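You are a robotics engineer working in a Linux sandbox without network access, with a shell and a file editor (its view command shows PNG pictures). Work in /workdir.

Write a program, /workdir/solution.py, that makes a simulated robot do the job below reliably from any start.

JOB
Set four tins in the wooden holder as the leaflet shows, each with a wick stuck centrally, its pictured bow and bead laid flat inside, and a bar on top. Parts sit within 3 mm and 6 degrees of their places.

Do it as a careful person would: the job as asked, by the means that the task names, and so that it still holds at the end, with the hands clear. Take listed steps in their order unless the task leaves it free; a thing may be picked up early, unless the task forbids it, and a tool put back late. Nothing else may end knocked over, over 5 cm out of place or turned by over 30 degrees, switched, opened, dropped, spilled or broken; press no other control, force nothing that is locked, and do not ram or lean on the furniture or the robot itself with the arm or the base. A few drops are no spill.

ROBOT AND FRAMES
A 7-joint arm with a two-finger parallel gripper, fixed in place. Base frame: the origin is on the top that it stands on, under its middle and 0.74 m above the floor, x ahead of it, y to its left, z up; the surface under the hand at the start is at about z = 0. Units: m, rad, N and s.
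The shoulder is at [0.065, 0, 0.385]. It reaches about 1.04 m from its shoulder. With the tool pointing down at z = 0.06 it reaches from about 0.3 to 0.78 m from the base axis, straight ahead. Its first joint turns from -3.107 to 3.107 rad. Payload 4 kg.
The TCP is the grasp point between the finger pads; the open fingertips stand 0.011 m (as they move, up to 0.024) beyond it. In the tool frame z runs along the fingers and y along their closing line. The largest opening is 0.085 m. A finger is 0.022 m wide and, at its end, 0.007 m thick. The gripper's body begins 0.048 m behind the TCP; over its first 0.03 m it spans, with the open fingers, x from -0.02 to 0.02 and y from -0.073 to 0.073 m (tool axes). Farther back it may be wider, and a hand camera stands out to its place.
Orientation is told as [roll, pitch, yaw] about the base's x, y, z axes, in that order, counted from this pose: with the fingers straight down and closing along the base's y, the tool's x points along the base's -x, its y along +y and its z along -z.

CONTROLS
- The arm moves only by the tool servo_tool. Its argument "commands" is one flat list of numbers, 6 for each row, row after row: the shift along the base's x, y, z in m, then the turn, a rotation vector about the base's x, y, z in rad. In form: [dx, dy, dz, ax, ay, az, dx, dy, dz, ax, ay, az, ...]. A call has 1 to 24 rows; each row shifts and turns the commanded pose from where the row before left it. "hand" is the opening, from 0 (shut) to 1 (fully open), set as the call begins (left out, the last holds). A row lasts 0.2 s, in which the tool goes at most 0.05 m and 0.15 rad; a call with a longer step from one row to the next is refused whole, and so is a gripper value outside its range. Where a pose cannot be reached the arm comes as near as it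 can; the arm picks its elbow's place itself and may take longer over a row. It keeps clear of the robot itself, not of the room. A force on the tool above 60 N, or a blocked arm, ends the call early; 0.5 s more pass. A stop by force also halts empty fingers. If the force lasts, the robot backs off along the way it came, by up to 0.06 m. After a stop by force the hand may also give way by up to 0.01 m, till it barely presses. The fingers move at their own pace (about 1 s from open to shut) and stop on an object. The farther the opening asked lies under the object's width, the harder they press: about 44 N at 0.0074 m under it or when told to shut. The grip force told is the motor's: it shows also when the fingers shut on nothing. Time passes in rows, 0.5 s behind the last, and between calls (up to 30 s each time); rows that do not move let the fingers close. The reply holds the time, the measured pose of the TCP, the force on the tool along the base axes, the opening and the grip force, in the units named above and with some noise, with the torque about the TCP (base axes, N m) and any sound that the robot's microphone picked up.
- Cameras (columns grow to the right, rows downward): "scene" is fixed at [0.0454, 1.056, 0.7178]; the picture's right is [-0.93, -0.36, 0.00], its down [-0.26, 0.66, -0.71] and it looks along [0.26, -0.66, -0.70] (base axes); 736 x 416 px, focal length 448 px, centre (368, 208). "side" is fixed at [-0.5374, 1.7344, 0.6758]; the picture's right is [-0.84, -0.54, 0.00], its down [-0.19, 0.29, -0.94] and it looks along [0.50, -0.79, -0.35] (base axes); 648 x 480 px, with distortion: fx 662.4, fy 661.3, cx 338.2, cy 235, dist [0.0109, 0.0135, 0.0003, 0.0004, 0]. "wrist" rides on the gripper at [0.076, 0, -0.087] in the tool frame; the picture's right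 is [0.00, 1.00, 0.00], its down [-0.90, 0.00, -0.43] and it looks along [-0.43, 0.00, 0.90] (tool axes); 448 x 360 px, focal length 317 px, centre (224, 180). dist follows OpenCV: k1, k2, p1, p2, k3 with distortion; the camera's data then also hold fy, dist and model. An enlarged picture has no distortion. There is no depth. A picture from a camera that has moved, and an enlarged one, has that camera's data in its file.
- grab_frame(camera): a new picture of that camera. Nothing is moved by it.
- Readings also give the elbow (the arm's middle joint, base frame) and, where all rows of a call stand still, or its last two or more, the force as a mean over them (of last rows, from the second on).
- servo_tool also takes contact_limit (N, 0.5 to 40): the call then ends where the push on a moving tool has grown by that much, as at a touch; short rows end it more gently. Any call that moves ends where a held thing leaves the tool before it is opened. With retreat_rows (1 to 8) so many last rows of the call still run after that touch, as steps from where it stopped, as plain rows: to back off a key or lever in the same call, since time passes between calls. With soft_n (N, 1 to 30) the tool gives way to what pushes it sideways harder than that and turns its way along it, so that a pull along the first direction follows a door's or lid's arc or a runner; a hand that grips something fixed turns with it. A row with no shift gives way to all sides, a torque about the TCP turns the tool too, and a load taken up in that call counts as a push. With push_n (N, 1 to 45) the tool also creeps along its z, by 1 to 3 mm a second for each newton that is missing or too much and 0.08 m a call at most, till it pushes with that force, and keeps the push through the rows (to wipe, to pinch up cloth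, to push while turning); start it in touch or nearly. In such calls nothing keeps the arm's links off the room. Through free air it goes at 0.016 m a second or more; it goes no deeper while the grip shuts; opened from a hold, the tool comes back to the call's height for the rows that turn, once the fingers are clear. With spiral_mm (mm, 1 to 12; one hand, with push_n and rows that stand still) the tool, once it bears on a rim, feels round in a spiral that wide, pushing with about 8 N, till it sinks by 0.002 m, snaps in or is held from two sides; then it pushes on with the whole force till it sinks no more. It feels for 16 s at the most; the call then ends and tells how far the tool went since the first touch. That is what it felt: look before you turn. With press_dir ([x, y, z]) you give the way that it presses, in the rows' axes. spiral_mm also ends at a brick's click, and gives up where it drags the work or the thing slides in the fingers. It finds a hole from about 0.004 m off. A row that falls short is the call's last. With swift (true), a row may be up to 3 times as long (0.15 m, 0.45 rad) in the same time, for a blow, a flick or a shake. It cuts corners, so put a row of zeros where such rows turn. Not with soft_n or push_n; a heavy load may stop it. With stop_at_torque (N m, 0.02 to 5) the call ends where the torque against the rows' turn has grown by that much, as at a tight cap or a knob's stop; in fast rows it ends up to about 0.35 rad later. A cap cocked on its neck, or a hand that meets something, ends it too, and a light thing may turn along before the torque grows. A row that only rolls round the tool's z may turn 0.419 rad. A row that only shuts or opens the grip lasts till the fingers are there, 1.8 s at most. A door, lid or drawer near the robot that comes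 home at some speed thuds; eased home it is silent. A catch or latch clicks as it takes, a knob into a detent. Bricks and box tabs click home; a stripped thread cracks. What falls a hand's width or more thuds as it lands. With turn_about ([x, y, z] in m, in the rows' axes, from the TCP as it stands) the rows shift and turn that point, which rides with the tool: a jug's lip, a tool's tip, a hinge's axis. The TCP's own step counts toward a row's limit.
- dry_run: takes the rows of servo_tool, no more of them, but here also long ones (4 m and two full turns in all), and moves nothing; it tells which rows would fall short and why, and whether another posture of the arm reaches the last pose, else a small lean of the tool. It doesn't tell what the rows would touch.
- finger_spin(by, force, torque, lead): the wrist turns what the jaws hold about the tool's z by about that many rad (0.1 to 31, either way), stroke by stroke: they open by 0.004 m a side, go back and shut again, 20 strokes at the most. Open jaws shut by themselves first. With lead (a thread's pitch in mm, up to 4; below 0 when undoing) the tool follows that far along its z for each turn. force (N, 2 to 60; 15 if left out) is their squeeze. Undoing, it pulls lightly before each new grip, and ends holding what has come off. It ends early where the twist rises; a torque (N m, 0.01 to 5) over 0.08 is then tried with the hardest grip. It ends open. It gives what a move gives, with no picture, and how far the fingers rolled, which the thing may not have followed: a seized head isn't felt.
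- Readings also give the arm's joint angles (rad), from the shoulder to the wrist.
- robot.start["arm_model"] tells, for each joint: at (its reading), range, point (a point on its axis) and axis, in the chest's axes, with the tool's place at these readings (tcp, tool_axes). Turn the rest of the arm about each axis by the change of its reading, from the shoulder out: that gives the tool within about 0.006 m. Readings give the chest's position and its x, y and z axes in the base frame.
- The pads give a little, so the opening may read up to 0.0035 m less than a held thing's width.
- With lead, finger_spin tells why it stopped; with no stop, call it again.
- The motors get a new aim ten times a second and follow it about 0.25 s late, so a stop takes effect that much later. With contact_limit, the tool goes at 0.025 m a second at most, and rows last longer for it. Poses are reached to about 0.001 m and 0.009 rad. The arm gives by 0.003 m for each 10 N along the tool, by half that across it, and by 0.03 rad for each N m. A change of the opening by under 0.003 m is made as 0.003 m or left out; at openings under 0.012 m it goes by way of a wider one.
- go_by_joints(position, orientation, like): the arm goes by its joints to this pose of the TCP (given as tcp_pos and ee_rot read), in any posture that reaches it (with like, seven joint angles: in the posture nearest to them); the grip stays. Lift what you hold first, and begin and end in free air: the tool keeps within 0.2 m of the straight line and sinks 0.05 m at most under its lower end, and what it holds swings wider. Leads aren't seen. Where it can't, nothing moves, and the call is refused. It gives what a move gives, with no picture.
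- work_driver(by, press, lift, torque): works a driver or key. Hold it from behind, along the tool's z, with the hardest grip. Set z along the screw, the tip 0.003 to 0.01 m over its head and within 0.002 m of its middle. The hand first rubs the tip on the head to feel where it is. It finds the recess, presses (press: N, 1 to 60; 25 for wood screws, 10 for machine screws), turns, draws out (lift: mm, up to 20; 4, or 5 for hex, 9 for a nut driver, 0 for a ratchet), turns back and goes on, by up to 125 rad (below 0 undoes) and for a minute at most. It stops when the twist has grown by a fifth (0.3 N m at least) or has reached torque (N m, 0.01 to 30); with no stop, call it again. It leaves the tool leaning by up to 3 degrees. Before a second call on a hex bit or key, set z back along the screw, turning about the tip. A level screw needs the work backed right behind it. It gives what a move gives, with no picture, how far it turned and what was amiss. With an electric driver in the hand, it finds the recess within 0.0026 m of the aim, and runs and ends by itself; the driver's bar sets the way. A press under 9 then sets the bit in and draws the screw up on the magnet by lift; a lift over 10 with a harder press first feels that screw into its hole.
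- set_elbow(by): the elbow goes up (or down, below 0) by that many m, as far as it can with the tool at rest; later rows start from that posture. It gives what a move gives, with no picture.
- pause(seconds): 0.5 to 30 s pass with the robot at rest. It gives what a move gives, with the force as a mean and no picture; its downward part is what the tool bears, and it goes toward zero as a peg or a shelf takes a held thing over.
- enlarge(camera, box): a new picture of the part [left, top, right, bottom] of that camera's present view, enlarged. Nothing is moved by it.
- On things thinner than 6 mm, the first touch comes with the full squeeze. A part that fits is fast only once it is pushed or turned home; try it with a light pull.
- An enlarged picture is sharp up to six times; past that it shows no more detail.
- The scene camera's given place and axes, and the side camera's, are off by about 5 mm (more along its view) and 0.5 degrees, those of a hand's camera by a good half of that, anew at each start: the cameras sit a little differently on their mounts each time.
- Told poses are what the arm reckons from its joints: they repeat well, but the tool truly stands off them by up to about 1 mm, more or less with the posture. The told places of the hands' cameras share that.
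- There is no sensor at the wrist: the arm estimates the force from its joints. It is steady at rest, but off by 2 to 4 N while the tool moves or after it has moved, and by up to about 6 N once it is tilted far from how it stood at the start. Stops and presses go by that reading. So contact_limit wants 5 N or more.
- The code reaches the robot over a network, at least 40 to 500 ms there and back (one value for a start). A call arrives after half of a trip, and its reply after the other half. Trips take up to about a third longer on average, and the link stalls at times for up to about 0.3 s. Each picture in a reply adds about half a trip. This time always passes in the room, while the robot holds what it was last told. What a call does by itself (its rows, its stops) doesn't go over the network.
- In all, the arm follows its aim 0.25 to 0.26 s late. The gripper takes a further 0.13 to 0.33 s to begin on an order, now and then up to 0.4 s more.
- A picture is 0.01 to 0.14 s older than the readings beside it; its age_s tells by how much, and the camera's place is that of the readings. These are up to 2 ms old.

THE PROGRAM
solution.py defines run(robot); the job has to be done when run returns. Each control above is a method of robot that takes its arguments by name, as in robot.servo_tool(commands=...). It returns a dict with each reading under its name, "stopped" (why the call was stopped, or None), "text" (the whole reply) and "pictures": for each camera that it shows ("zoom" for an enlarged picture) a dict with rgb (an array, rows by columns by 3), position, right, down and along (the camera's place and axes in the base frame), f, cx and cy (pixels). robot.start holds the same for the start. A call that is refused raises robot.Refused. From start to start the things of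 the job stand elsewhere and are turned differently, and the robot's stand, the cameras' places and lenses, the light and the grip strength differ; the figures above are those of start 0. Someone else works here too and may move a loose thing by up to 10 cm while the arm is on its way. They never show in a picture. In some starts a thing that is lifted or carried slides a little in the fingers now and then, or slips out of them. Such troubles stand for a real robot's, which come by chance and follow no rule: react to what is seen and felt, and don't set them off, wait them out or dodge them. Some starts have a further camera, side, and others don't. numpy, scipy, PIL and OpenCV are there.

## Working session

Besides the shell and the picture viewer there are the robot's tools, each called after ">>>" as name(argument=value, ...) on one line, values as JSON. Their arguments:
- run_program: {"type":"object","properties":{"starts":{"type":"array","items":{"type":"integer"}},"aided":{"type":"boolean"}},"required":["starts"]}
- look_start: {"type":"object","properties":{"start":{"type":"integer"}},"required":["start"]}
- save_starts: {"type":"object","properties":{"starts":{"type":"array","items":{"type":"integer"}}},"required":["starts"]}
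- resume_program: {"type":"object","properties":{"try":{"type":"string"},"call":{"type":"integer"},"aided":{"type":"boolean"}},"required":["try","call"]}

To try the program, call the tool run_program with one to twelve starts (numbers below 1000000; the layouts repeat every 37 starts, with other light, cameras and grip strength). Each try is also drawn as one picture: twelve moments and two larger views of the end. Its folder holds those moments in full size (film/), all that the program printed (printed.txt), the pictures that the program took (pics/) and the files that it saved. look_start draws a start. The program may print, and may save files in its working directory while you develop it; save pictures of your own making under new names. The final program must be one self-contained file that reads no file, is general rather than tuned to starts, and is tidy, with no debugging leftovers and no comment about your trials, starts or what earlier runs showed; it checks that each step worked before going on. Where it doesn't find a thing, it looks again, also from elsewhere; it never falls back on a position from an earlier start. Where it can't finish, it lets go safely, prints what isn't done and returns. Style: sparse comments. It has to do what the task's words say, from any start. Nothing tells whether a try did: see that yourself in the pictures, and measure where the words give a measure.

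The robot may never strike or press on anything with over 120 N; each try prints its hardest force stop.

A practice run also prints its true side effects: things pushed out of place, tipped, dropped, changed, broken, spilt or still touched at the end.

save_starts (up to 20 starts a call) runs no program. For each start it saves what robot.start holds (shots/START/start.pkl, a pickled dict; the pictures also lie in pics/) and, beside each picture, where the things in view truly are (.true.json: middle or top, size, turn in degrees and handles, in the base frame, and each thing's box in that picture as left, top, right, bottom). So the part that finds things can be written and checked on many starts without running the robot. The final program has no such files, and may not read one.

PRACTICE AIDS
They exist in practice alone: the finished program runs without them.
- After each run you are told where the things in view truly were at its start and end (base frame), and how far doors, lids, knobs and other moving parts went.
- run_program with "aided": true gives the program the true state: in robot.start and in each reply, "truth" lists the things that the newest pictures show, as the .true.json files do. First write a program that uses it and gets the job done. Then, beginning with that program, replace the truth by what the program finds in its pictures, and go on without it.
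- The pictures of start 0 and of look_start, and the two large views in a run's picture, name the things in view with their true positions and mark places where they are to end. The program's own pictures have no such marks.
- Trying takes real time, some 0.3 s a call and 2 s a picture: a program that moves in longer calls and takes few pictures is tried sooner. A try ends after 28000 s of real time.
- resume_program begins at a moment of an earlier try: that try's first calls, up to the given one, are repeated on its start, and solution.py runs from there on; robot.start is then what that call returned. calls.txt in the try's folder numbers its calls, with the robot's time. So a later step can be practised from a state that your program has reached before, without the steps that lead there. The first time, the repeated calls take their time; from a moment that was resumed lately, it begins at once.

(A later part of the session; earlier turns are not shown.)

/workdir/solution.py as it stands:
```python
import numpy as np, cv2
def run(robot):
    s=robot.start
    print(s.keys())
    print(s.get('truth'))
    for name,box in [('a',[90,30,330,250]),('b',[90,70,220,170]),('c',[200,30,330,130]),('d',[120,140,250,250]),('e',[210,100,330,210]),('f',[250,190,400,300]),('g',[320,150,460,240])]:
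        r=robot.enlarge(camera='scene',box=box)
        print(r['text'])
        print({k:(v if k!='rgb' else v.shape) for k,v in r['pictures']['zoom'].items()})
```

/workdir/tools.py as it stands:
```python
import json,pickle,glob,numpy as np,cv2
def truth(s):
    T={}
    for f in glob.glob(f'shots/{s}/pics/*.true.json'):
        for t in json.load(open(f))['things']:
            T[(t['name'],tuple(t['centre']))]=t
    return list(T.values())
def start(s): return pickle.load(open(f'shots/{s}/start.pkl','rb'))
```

>>> run_program(starts=[2], aided=true)

```text
start 2: the program ran to its end; ended at 4 s after 7 calls; force stops 0; side effects: none; picture: runs/003_start2/film.png
truly, at the start (base frame, m): unwicked tin middle [0.422, 0.375, 0.013], turned 77.0 degrees; tabbed wick middle [0.578, -0.079, 0.027], turned 75.0 degrees; puffy black bow middle [0.423, -0.003, 0.008], turned -125.0 degrees; large yellow bead middle [0.361, -0.006, 0.011], turned -135.0 degrees; wick bar middle [0.72, 0.2, 0.006], turned -70.0 degrees; unwicked tin middle [0.398, 0.268, 0.013], turned -130.0 degrees; tabbed wick middle [0.399, -0.202, 0.027], turned 80.0 degrees; puffy red bow middle [0.364, 0.056, 0.008], turned -150.0 degrees; large green bead middle [0.42, -0.065, 0.011], turned -135.0 degrees; wick bar middle [0.757, 0.31, 0.006], turned -50.0 degrees; unwicked tin middle [0.333, 0.181, 0.013], turned 45.0 degrees; tabbed wick middle [0.311, -0.115, 0.027], turned 52.0 degrees; puffy blue bow middle [0.453, -0.033, 0.008], turned -135.0 degrees; large pink bead middle [0.331, 0.024, 0.011], turned -135.0 degrees; wick bar middle [0.502, 0.302, 0.006], turned 0.0 degrees; unwicked tin middle [0.677, 0.081, 0.013], turned -135.0 degrees
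truly, at the end (base frame, m): unwicked tin middle [0.422, 0.375, 0.013], turned 77.0 degrees; tabbed wick middle [0.578, -0.079, 0.027], turned 75.0 degrees; puffy black bow middle [0.423, -0.003, 0.008], turned -125.0 degrees; large yellow bead middle [0.361, -0.006, 0.011], turned -135.0 degrees; wick bar middle [0.72, 0.2, 0.006], turned -70.0 degrees; unwicked tin middle [0.398, 0.268, 0.013], turned -130.0 degrees; tabbed wick middle [0.399, -0.202, 0.027], turned 80.0 degrees; puffy red bow middle [0.364, 0.056, 0.008], turned -150.0 degrees; large green bead middle [0.42, -0.065, 0.011], turned -135.0 degrees; wick bar middle [0.757, 0.31, 0.006], turned -50.0 degrees; unwicked tin middle [0.333, 0.181, 0.013], turned 45.0 degrees; tabbed wick middle [0.311, -0.115, 0.027], turned 52.0 degrees; puffy blue bow middle [0.453, -0.033, 0.008], turned -135.0 degrees; large pink bead middle [0.331, 0.024, 0.011], turned -135.0 degrees; wick bar middle [0.502, 0.302, 0.006], turned 0.0 degrees; unwicked tin middle [0.677, 0.081, 0.013], turned -135.0 degrees
 0.011], 'size': [0.015, 0.014, 0.014], 'yaw': -135.0, 'tilt': 0, 'foot_top_z': [0.004, 0.018]}, {'name': 'wick bar', 'centre': [0.502, 0.302, 0.006], 'size': [0.076, 0.014, 0.011], 'yaw': 0.0, 'tilt': 0, 'foot_top_z': [0.0, 0.011]}, {'name': 'unwicked tin', 'centre': [0.677, 0.081, 0.013], 'size': [0.057, 0.057, 0.026], 'yaw': -135.0, 'tilt': 0, 'foot_top_z': [0.0, 0.026]}]
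1.89 times; it has an f, cx and cy of its own
{'position': array([0.4749, 0.9751, 0.6869]), 'right': array([-0.9989,  0.0462,  0.    ]), 'down': array([ 0.0266,  0.5742, -0.8183]), 'along': array([-0.0378, -0.8174, -0.5748]), 'f': 1080.6, 'cx': 666.8, 'cy': 336.6, 'age_s': 0.031, 'rgb': (416, 736, 3)}
4.16 times; it has an f, cx and cy of its own
{'position': array([0.4749, 0.9751, 0.6869]), 'right': array([-0.9989,  0.0462,  0.    ]), 'down': array([ 0.0266,  0.5742, -0.8183]), 'along': array([-0.0378, -0.8174, -0.5748]), 'f': 2377.3, 'cx': 1254.1, 'cy': 574.1, 'age_s': 0.042, 'rgb': (416, 736, 3)}
4.16 times; it has an f, cx and cy of its own
{'position': array([0.4749, 0.9751, 0.6869]), 'right': array([-0.9989,  0.0462,  0.    ]), 'down': array([ 0.0266,  0.5742, -0.8183]), 'along': array([-0.0378, -0.8174, -0.5748]), 'f': 2377.3, 'cx': 796.5, 'cy': 740.5, 'age_s': 0.027, 'rgb': (416, 736, 3)}
3.78 times; it has an f, cx and cy of its own
{'position': array([0.4749, 0.9751, 0.6869]), 'right': array([-0.9989,  0.0462,  0.    ]), 'down': array([ 0.0266,  0.5742, -0.8183]), 'along': array([-0.0378, -0.8174, -0.5748]), 'f': 2161.2, 'cx': 1060.1, 'cy': 257.2, 'age_s': 0.024, 'rgb': (416, 736, 3)}
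3.78 times; it has an f, cx and cy of its own
{'position': array([0.4749, 0.9751, 0.6869]), 'right': array([-0.9989,  0.0462,  0.    ]), 'down': array([ 0.0266,  0.5742, -0.8183]), 'along': array([-0.0378, -0.8174, -0.5748]), 'f': 2161.2, 'cx': 738.6, 'cy': 408.4, 'age_s': 0.032, 'rgb': (416, 736, 3)}
3.78 times; it has an f, cx and cy of its own
{'position': array([0.4749, 0.9751, 0.6869]), 'right': array([-0.9989,  0.0462,  0.    ]), 'down': array([ 0.0266,  0.5742, -0.8183]), 'along': array([-0.0378, -0.8174, -0.5748]), 'f': 2161.2, 'cx': 530.6, 'cy': 68.1, 'age_s': 0.027, 'rgb': (416, 736, 3)}
4.62 times; it has an f, cx and cy of its own
{'position': array([0.4749, 0.9751, 0.6869]), 'right': array([-0.9989,  0.0462,  0.    ]), 'down': array([ 0.0266,  0.5742, -0.8183]), 'along': array([-0.0378, -0.8174, -0.5748]), 'f': 2641.5, 'cx': 266.3, 'cy': 268.1, 'age_s': 0.045, 'rgb': (416, 736, 3)}
```

```bash
cd /workdir && ls -R runs/003_start2; cat runs/003_start2/calls.txt; head -c 600 runs/003_start2/printed.txt; python3 -c "
import cv2,numpy as np,glob
fs=sorted(glob.glob('/workdir/runs/003_start2/pics/*zoom*.png'))
ims=[cv2.imread(f) for f in fs[1:7]]
cv2.imwrite('/workdir/pics/m.png',np.vstack([np.hstack(ims[i*2:i*2+2]) for i in range(3)]))"
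```

```text
runs/003_start2:
calls.txt
film
film.png
pics
printed.txt
solution.py

runs/003_start2/film:
00_0s.png
01_0s.png
02_0s.png
03_0s.png
04_0s.png
05_0s.png
06_4s.png
07_4s.png
08_4s.png
09_4s.png
10_4s.png
11_4s.png

runs/003_start2/pics:
000_scene.json
000_scene.png
000_side.json
000_side.png
000_wrist.json
000_wrist.png
001_zoom.json
001_zoom.png
002_zoom.json
002_zoom.png
003_zoom.json
003_zoom.png
004_zoom.json
004_zoom.png
005_zoom.json
005_zoom.png
006_zoom.json
006_zoom.png
007_zoom.json
007_zoom.png
1 0.2 s enlarge
2 0.8 s enlarge
3 1.4 s enlarge
4 1.9 s enlarge
5 2.4 s enlarge
6 3.0 s enlarge
7 3.5 s enlarge
dict_keys(['stopped', 'text', 'clock', 'tcp_pos', 'ee_rot', 'wrist_force', 'moment', 'finger_gap', 'grip_force', 'joint angles', 'elbow', 'chest position', 'chest axes', 'truth', 'pictures', 'arm_model'])
[{'name': 'unwicked tin', 'centre': [0.422, 0.375, 0.013], 'size': [0.057, 0.057, 0.026], 'yaw': 77.0, 'tilt': 0, 'foot_top_z': [0.0, 0.026]}, {'name': 'tabbed wick', 'centre': [0.578, -0.079, 0.027], 'size': [0.015, 0.015, 0.054], 'yaw': 75.0, 'tilt': 0, 'foot_top_z': [0.0, 0.054]}, {'name': 'puffy black bow', 'centre': [0.423, -0.003, 0.008], 'size': [0.023, 0.013, 0.008], 'yaw': -125.0, 't
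```

View /workdir/pics/m.png

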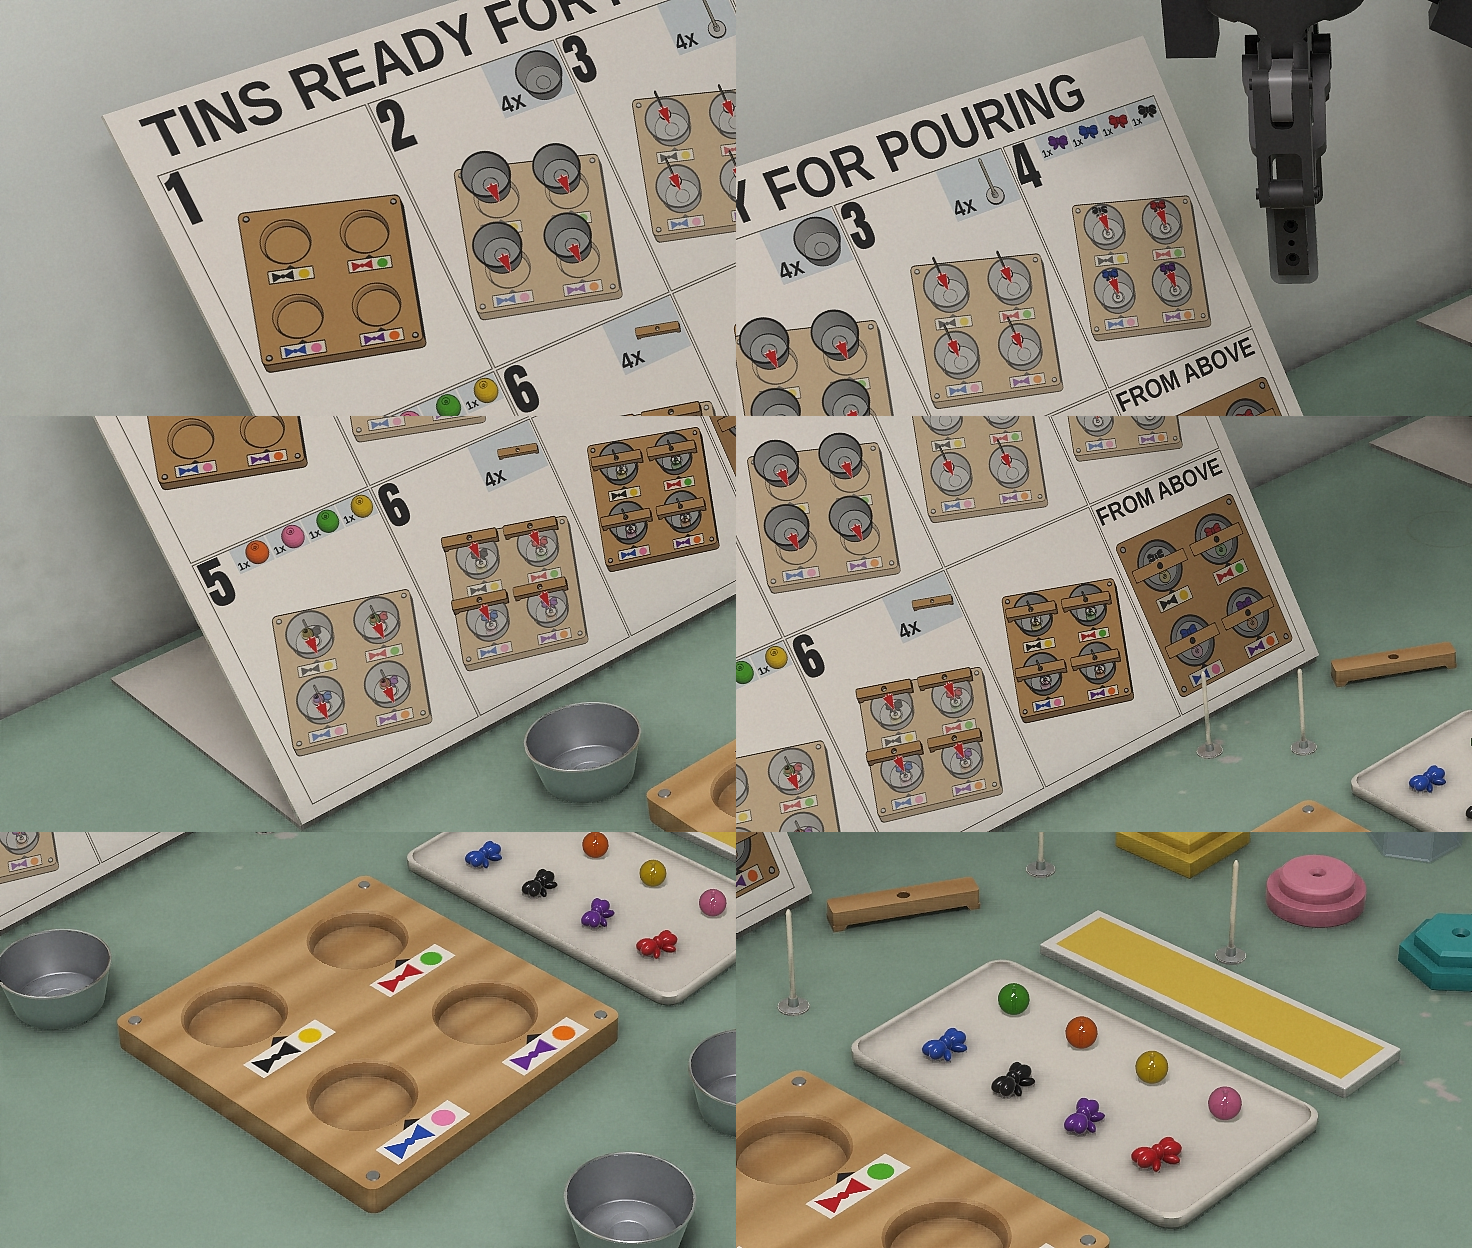

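View /workdir/runs/003_start2/film.png

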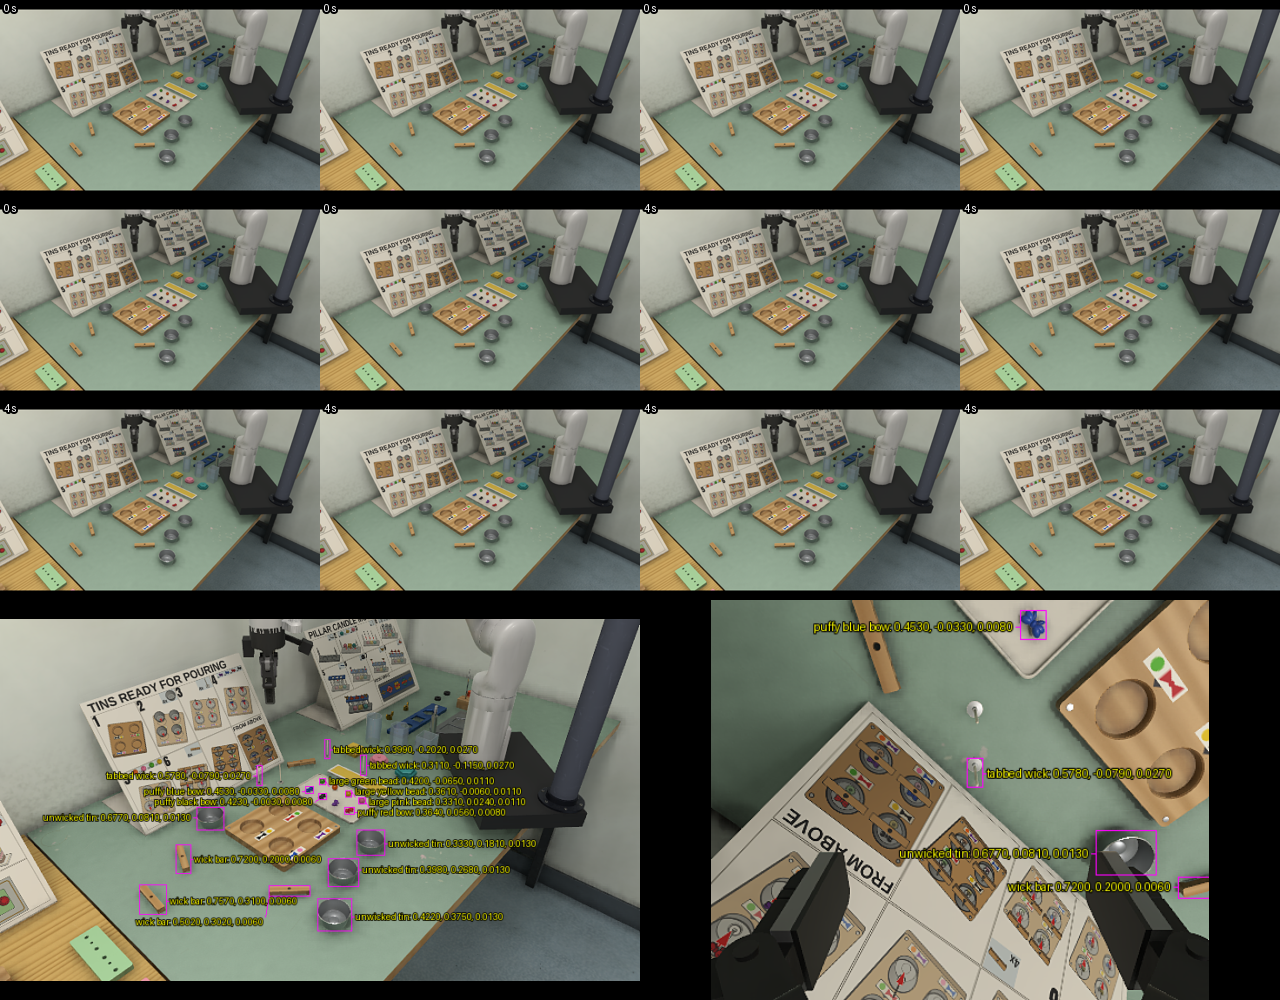

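```bash
cd /workdir && cat > base.py <<'E'
import numpy as np, cv2, time
from scipy.spatial.transform import Rotation as Rot
R0=np.diag([-1.,1.,-1.])
def rot(yaw=0,pitch=0,roll=0):
    return Rot.from_euler('z',yaw).as_matrix()@Rot.from_euler('y',pitch).as_matrix()@Rot.from_euler('x',roll).as_matrix()
class Arm:
    def __init__(s,robot):
        s.r=robot; s.take(robot.start)
    def take(s,r):
        s.last=r
        s.p=np.array(r['tcp_pos']); s.R=Rot.from_euler('xyz',r['ee_rot']).as_matrix()
        return r
    def go(s,p,R=None,hand=None,step=0.04,hold=0,**k):
        p=np.array(p,float); R=s.R if R is None else R
        d=p-s.p; w=Rot.from_matrix(R@s.R.T).as_rotvec()
        n=max(1,int(np.ceil(max(np.linalg.norm(d)/step,np.linalg.norm(w)/0.14))))
        rows=[list(d/n)+list(w/n)]*n+[[0]*6]*hold
        while rows:
            kk=dict(k)
            if hand is not None: kk['hand']=hand
            r=s.take(s.r.servo_tool(commands=[float(x) for row in rows[:24] for x in row],**kk)); rows=rows[24:]
            if r['stopped']: break
        print('go',np.round(p,4),'->',r['tcp_pos'],r['ee_rot'],'F',r['wrist_force'],'gap',r['finger_gap'],r['grip_force'],r['stopped'],'t',r['clock'])
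        return r
    def zoom(s,box,cam='wrist'):
        return s.r.enlarge(camera=cam,box=[int(b) for b in box])['pictures']['zoom']
E
cat base.py > solution.py; cat >> solution.py <<'E'
def run(robot):
    a=Arm(robot)
    r=a.go([0.2,0.4,0.25],rot(0))
    print(r['text']); print(r.keys(), r.get('pictures',{}).keys())
    robot.grab_frame(camera='wrist')
    r=a.go([0.33,0.30,0.20],rot(0,-0.35))
    robot.grab_frame(camera='wrist')
    for b in [[0,0,224,180],[224,0,448,180],[112,90,336,270]]: a.zoom(b)
    r=a.go([0.33,0.50,0.20],rot(0,-0.35))
    robot.grab_frame(camera='wrist')
    r=a.go([0.24,0.40,0.15],rot(0,0.445))
    robot.grab_frame(camera='wrist')
    r=a.go([0.24,0.22,0.15],rot(0,0.445))
    robot.grab_frame(camera='wrist')
    print(r['text'])
E
```

```text
(no output)
```

>>> run_program(starts=[0])

```text
start 0: the program ran to its end; ended at 14 s after 13 calls; force stops 0; side effects: none; picture: runs/004_start0/film.png
truly, at the start (base frame, m): unwicked tin middle [0.212, 0.672, 0.013], turned -129.0 degrees; tabbed wick middle [0.19, 0.301, 0.027], turned -136.0 degrees; puffy black bow middle [0.251, 0.247, 0.008], turned -80.0 degrees; large yellow bead middle [0.209, 0.201, 0.011], turned -90.0 degrees; wick bar middle [0.468, 0.701, 0.006], turned 145.0 degrees; unwicked tin middle [0.073, 0.474, 0.013], turned 24.0 degrees; tabbed wick middle [0.37, 0.261, 0.027], turned 70.0 degrees; puffy red bow middle [0.167, 0.247, 0.008], turned -105.0 degrees; large green bead middle [0.293, 0.201, 0.011], turned -90.0 degrees; wick bar middle [0.348, 0.554, 0.006], turned -97.0 degrees; unwicked tin middle [0.39, 0.443, 0.013], turned 142.0 degrees; tabbed wick middle [0.391, 0.089, 0.027], turned -164.0 degrees; puffy blue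 bow middle [0.293, 0.247, 0.008], turned -90.0 degrees; large pink bead middle [0.167, 0.201, 0.011], turned -90.0 degrees; wick bar middle [0.25, 0.568, 0.006], turned 98.0 degrees; unwicked tin middle [0.072, 0.671, 0.013], turned -63.0 degrees
truly, at the end (base frame, m): unwicked tin middle [0.212, 0.672, 0.013], turned -129.0 degrees; tabbed wick middle [0.19, 0.301, 0.027], turned -136.0 degrees; puffy black bow middle [0.251, 0.247, 0.008], turned -80.0 degrees; large yellow bead middle [0.209, 0.201, 0.011], turned -90.0 degrees; wick bar middle [0.468, 0.701, 0.006], turned 145.0 degrees; unwicked tin middle [0.073, 0.474, 0.013], turned 24.0 degrees; tabbed wick middle [0.37, 0.261, 0.027], turned 70.0 degrees; puffy red bow middle [0.167, 0.247, 0.008], turned -105.0 degrees; large green bead middle [0.293, 0.201, 0.011], turned -90.0 degrees; wick bar middle [0.348, 0.554, 0.006], turned -97.0 degrees; unwicked tin middle [0.39, 0.443, 0.013], turned 142.0 degrees; tabbed wick middle [0.391, 0.089, 0.027], turned -164.0 degrees; puffy blue bow middle [0.293, 0.247, 0.008], turned -90.0 degrees; large pink bead middle [0.167, 0.201, 0.011], turned -90.0 degrees; wick bar middle [0.25, 0.568, 0.006], turned 98.0 degrees; unwicked tin middle [0.072, 0.671, 0.013], turned -63.0 degrees
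go [0.2  0.4  0.25] -> [0.2, 0.3998, 0.2507] [0.003, 0.004, 0.002] F [-2.4, 1.8, -0.4] gap 0.0851 0.1 None t 1.7
clock: 1.7
tcp_pos: [0.2, 0.3998, 0.2507]
ee_rot: [0.003, 0.004, 0.002]
wrist_force: [-2.4, 1.8, -0.4]
moment: [-0.49, -0.36, -0.16]
finger_gap: 0.0851
grip_force: 0.1
joint angles: [1.267, 0.449, 0.054, 1.826, -0.037, 0.864, 1.95]
elbow: [0.1199, 0.1729, 0.7641]
joints allow a turn about the tool's z of: [2.793, -2.269]
chest position: [-0.0, 0.0002, 0.385]
chest axes: [[1.0, 0.0, 0.0], [0.0, 1.0, 0.0], [0.0, 0.0, 1.0]]
dict_keys(['stopped', 'text', 'clock', 'tcp_pos', 'ee_rot', 'wrist_force', 'moment', 'finger_gap', 'grip_force', 'joint angles', 'elbow', "joints allow a turn about the tool's z of", 'chest position', 'chest axes', 'pictures']) dict_keys([])
go [0.33 0.3  0.2 ] -> [0.3303, 0.3, 0.2] [-0.002, -0.351, 0.0] F [-3.0, 0.8, -0.3] gap 0.0851 0.0 None t 4.1
go [0.33 0.5  0.2 ] -> [0.3299, 0.5003, 0.1994] [-0.006, -0.353, 0.0] F [-2.0, 0.1, -0.7] gap 0.0851 0.1 None t 8.2
go [0.24 0.4  0.15] -> [0.2399, 0.4004, 0.1504] [0.007, 0.441, 0.003] F [0.7, 2.3, 0.0] gap 0.0851 0.0 None t 10.7
go [0.24 0.22 0.15] -> [0.2399, 0.2184, 0.1502] [0.0, 0.449, -0.003] F [-0.8, 1.3, 0.2] gap 0.0851 0.0 None t 13.0
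clock: 13.0
tcp_pos: [0.2399, 0.2184, 0.1502]
ee_rot: [0.0, 0.449, -0.003]
wrist_force: [-0.8, 1.3, 0.2]
moment: [-0.3, -0.07, -0.13]
finger_gap: 0.0851
grip_force: 0.0
joint angles: [0.438, 0.679, -0.23, 2.068, -0.175, 0.78, 2.639]
elbow: [0.301, 0.1059, 0.713]
joints allow a turn about the tool's z of: [6.283, -2.094]
chest position: [-0.0, 0.0002, 0.385]
chest axes: [[1.0, 0.0, 0.0], [0.0, 1.0, 0.0], [0.0, 0.0, 1.0]]
```

```bash
cd /workdir && ls runs/004_start0/pics; cat >> tools.py <<'E'
def montage(fs,cols=3,out='/workdir/pics/m.png',scale=1.0,label=True):
    ims=[]
    for f in fs:
        im=cv2.imread(f) if isinstance(f,str) else f
        im=im.copy()
        if scale!=1: im=cv2.resize(im,None,fx=scale,fy=scale,interpolation=cv2.INTER_AREA if scale<1 else cv2.INTER_CUBIC)
        if label and isinstance(f,str): cv2.putText(im,f.split('/')[-1][:-4],(3,12),0,0.4,(0,255,255),1)
        ims.append(im)
    h=max(i.shape[0] for i in ims); w=max(i.shape[1] for i in ims)
    rows=(len(ims)+cols-1)//cols
    M=np.zeros((rows*h,cols*w,3),np.uint8)
    for k,i in enumerate(ims): M[k//cols*h:k//cols*h+i.shape[0],k%cols*w:k%cols*w+i.shape[1]]=i
    cv2.imwrite(out,M)
def pic(f):
    d=json.load(open(f[:-4]+'.json'))
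    for k in ('position','right','down','along'): d[k]=np.array(d[k])
    d['rgb']=cv2.imread(f)[:,:,::-1].copy()
    return d
def pics(run): return sorted(glob.glob(f'/workdir/runs/{run}*/pics/*.png'))
E
python3 -c "
from tools import *
montage(pics('004')[3:],3)"
```

```text
000_scene.json
000_scene.png
000_side.json
000_side.png
000_wrist.json
000_wrist.png
002_wrist.json
002_wrist.png
004_wrist.json
004_wrist.png
005_zoom.json
005_zoom.png
006_zoom.json
006_zoom.png
008_zoom.json
008_zoom.png
010_wrist.json
010_wrist.png
013_wrist.json
013_wrist.png
015_wrist.json
015_wrist.png
```

View /workdir/pics/m.png

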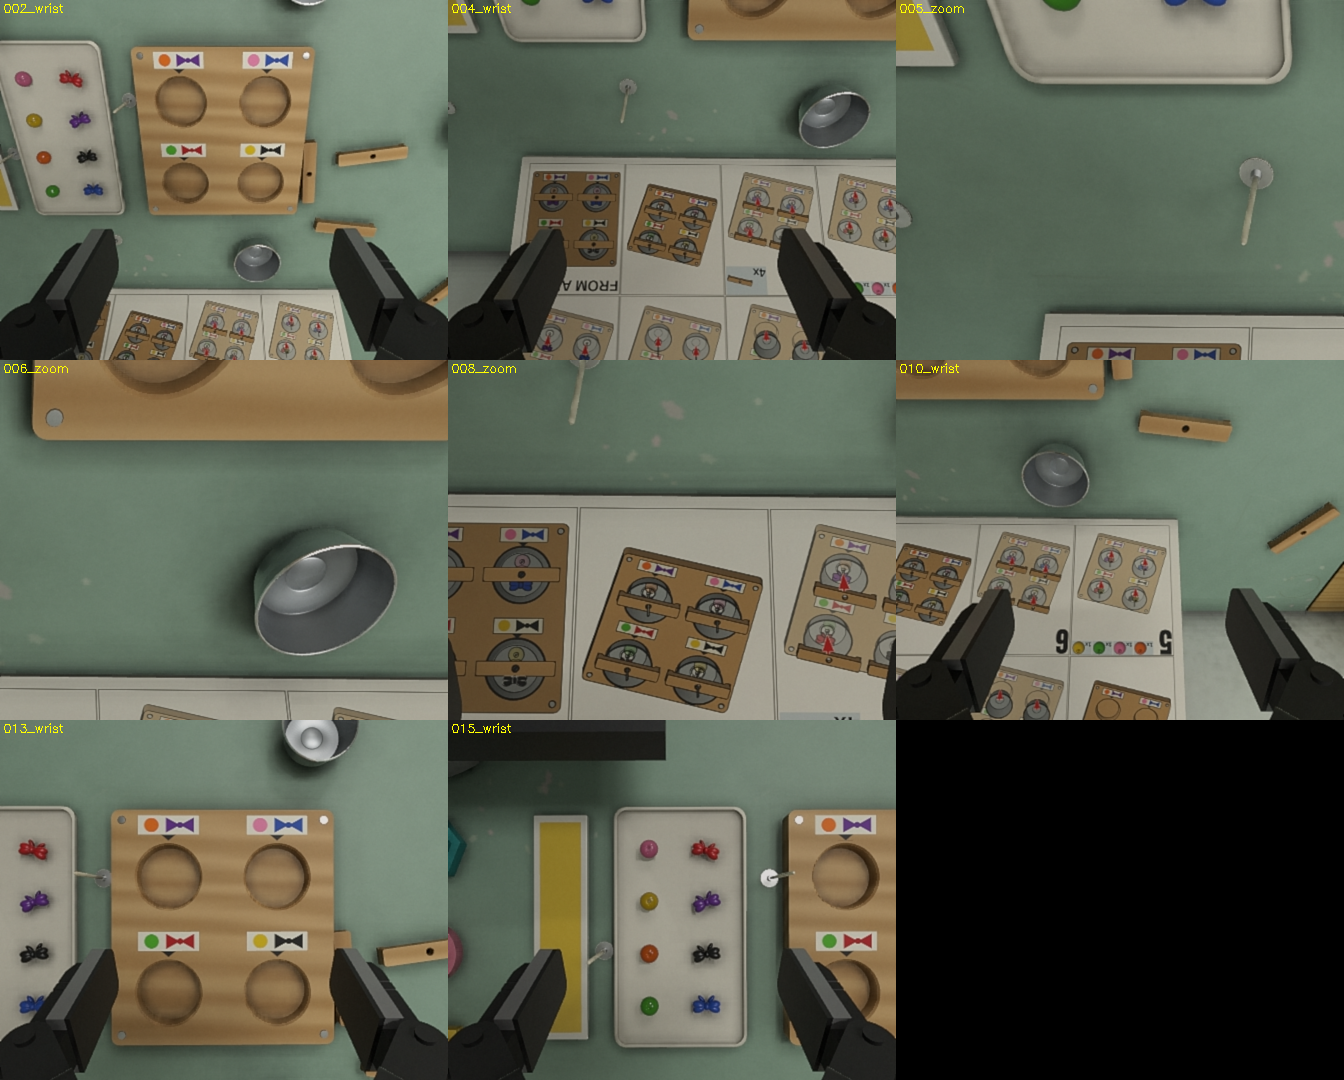

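```bash
cd /workdir && cat >> base.py <<'E'
    def cam(s):
        R=s.R@R0
        return dict(position=s.p+R@np.array([0.076,0,-0.087]),right=R@np.array([0,1.,0]),down=R@np.array([-0.9026,0,-0.4304]),along=R@np.array([-0.4304,0,0.9026]),f=316.9,cx=224,cy=180)
    def see(s,P,half):
        c=s.cam(); d=np.array(P)-c['position']; z=d@c['along']
        u=c['cx']+c['f']*d@c['right']/z; v=c['cy']+c['f']*d@c['down']/z; h=max(30,c['f']*half/z)
        return s.zoom([max(0,u-h*1.244),max(0,v-h),min(448,u+h*1.244),min(360,v+h)])
    def look_from(s,P,dist,yaw,pitch):
        R=rot(yaw,pitch); T=R@R0
        s.go(np.array(P)-dist*T@np.array([-0.4304,0,0.9026])-T@np.array([0.076,0,-0.087]),R)
E
cat base.py > solution.py; cat >> solution.py <<'E'
def run(robot):
    a=Arm(robot)
    r=a.go([0.2,0.4,0.25],rot(0))
    r=a.go([0.38,0.22,0.20],rot(0,-0.3))
    robot.grab_frame(camera='wrist')
    a.zoom([160,110,290,215])
    a.zoom([180,110,255,170])
    a.zoom([180,165,255,225])
    a.go([0.38,0.32,0.20],rot(0,-0.3))
    robot.grab_frame(camera='wrist')
    a.zoom([160,110,290,215])
    a.go([0.2,0.4,0.25],rot(0))
    P=[0.212,0.672,0.013]
    a.look_from(P,0.2,0,0.445); a.see(P,0.035)
    a.look_from(P,0.2,0,0); a.see(P,0.035)
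    a.look_from(P,0.25,0,-0.7); a.see(P,0.035)
    P=[0.25,0.568,0.006]
    a.go([0.2,0.55,0.15],rot(0))
    a.look_from(P,0.2,0,0.445); a.see(P,0.035)
    a.look_from(P,0.25,0,-0.7); a.see(P,0.035)
    a.go([0.25,0.4,0.2],rot(0))
    P=[0.37,0.261,0.027]
    a.look_from(P,0.25,0,-0.6); a.see(P,0.035)
    P=[0.293,0.224,0.008]
    a.look_from(P,0.2,0,0.445); a.see(P,0.035); a.see([0.293,0.247,0.008],0.01); a.see([0.293,0.201,0.008],0.01)
    a.look_from(P,0.25,0,-0.4);  a.see([0.293,0.247,0.008],0.01); a.see([0.293,0.201,0.008],0.01)
E
```

```text
(no output)
```

>>> run_program(starts=[0])

```text
start 0: the program ran to its end; ended at 45 s after 31 calls; force stops 0; side effects: none; picture: runs/005_start0/film.png
truly, at the start (base frame, m): unwicked tin middle [0.212, 0.672, 0.013], turned -129.0 degrees; tabbed wick middle [0.19, 0.301, 0.027], turned -136.0 degrees; puffy black bow middle [0.251, 0.247, 0.008], turned -80.0 degrees; large yellow bead middle [0.209, 0.201, 0.011], turned -90.0 degrees; wick bar middle [0.468, 0.701, 0.006], turned 145.0 degrees; unwicked tin middle [0.073, 0.474, 0.013], turned 24.0 degrees; tabbed wick middle [0.37, 0.261, 0.027], turned 70.0 degrees; puffy red bow middle [0.167, 0.247, 0.008], turned -105.0 degrees; large green bead middle [0.293, 0.201, 0.011], turned -90.0 degrees; wick bar middle [0.348, 0.554, 0.006], turned -97.0 degrees; unwicked tin middle [0.39, 0.443, 0.013], turned 142.0 degrees; tabbed wick middle [0.391, 0.089, 0.027], turned -164.0 degrees; puffy blue bow middle [0.293, 0.247, 0.008], turned -90.0 degrees; large pink bead middle [0.167, 0.201, 0.011], turned -90.0 degrees; wick bar middle [0.25, 0.568, 0.006], turned 98.0 degrees; unwicked tin middle [0.072, 0.671, 0.013], turned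 -63.0 degrees
truly, at the end (base frame, m): unwicked tin middle [0.212, 0.672, 0.013], turned -129.0 degrees; tabbed wick middle [0.19, 0.301, 0.027], turned -136.0 degrees; puffy black bow middle [0.251, 0.247, 0.008], turned -80.0 degrees; large yellow bead middle [0.209, 0.201, 0.011], turned -90.0 degrees; wick bar middle [0.468, 0.701, 0.006], turned 145.0 degrees; unwicked tin middle [0.073, 0.474, 0.013], turned 24.0 degrees; tabbed wick middle [0.37, 0.261, 0.027], turned 70.0 degrees; puffy red bow middle [0.167, 0.247, 0.008], turned -105.0 degrees; large green bead middle [0.293, 0.201, 0.011], turned -90.0 degrees; wick bar middle [0.348, 0.554, 0.006], turned -97.0 degrees; unwicked tin middle [0.39, 0.443, 0.013], turned 142.0 degrees; tabbed wick middle [0.391, 0.089, 0.027], turned -164.0 degrees; puffy blue bow middle [0.293, 0.247, 0.008], turned -90.0 degrees; large pink bead middle [0.167, 0.201, 0.011], turned -90.0 degrees; wick bar middle [0.25, 0.568, 0.006], turned 98.0 degrees; unwicked tin middle [0.072, 0.671, 0.013], turned -63.0 degrees
go [0.2  0.4  0.25] -> [0.2004, 0.4001, 0.2509] [0.005, 0.004, 0.002] F [-2.7, 1.6, -0.4] gap 0.0851 0.1 None t 1.7
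go [0.38 0.22 0.2 ] -> [0.3798, 0.2199, 0.1995] [-0.004, -0.303, 0.0] F [-3.4, 1.1, -0.2] gap 0.0851 0.1 None t 4.1
go [0.38 0.32 0.2 ] -> [0.3801, 0.3205, 0.1995] [-0.002, -0.299, -0.002] F [-2.9, -1.6, -1.6] gap 0.0851 0.1 None t 7.5
go [0.2  0.4  0.25] -> [0.1997, 0.4005, 0.2502] [0.0, -0.002, 0.0] F [-0.6, 0.2, 0.0] gap 0.0851 0.1 None t 10.7
go [0.2432 0.672  0.1018] -> [0.2423, 0.6662, 0.104] [0.005, 0.44, -0.002] F [0.6, 0.8, 0.3] gap 0.0851 0.1 None t 13.7
go [0.2019 0.672  0.1065] -> [0.2039, 0.672, 0.1058] [-0.002, -0.004, 0.0] F [-0.4, -1.5, -0.1] gap 0.0851 0.0 None t 16.1
go [0.0985 0.672  0.0987] -> [0.0955, 0.6724, 0.0992] [0.005, -0.7, -0.003] F [-4.5, -2.2, -1.5] gap 0.0851 0.0 None t 19.2
go [0.2  0.55 0.15] -> [0.2006, 0.5498, 0.1505] [0.002, 0.002, 0.007] F [-1.6, 0.4, -0.3] gap 0.0851 0.1 None t 21.9
go [0.2812 0.568  0.0948] -> [0.2801, 0.5683, 0.0954] [-0.007, 0.445, -0.004] F [1.2, -1.7, -0.4] gap 0.0851 0.1 None t 24.4
go [0.1365 0.568  0.0917] -> [0.1377, 0.5673, 0.0907] [-0.001, -0.698, 0.0] F [-1.6, 0.6, 1.9] gap 0.0851 0.0 None t 28.9
go [0.25 0.4  0.2 ] -> [0.2488, 0.4006, 0.1999] [0.004, -0.005, 0.0] F [-1.5, -0.1, -1.3] gap 0.0851 0.0 None t 31.4
go [0.2656 0.261  0.1236] -> [0.2664, 0.2607, 0.124] [0.002, -0.593, 0.003] F [-2.1, -0.2, 0.0] gap 0.0851 0.0 None t 35.3
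go [0.3242 0.224  0.0968] -> [0.3247, 0.2238, 0.0961] [-0.004, 0.438, 0.002] F [-0.6, 0.9, -0.1] gap 0.0851 0.0 None t 38.8
go [0.2099 0.224  0.1234] -> [0.2174, 0.2256, 0.1218] [-0.007, -0.345, -0.007] F [-2.0, -1.1, -0.4] gap 0.0851 0.1 None t 43.8
```

```bash
cd /workdir && python3 -c "
from tools import *
f=pics('005')[3:]
montage(f[:9],3); montage(f[9:],3,'pics/m2.png')"
```

```text
(no output)
```

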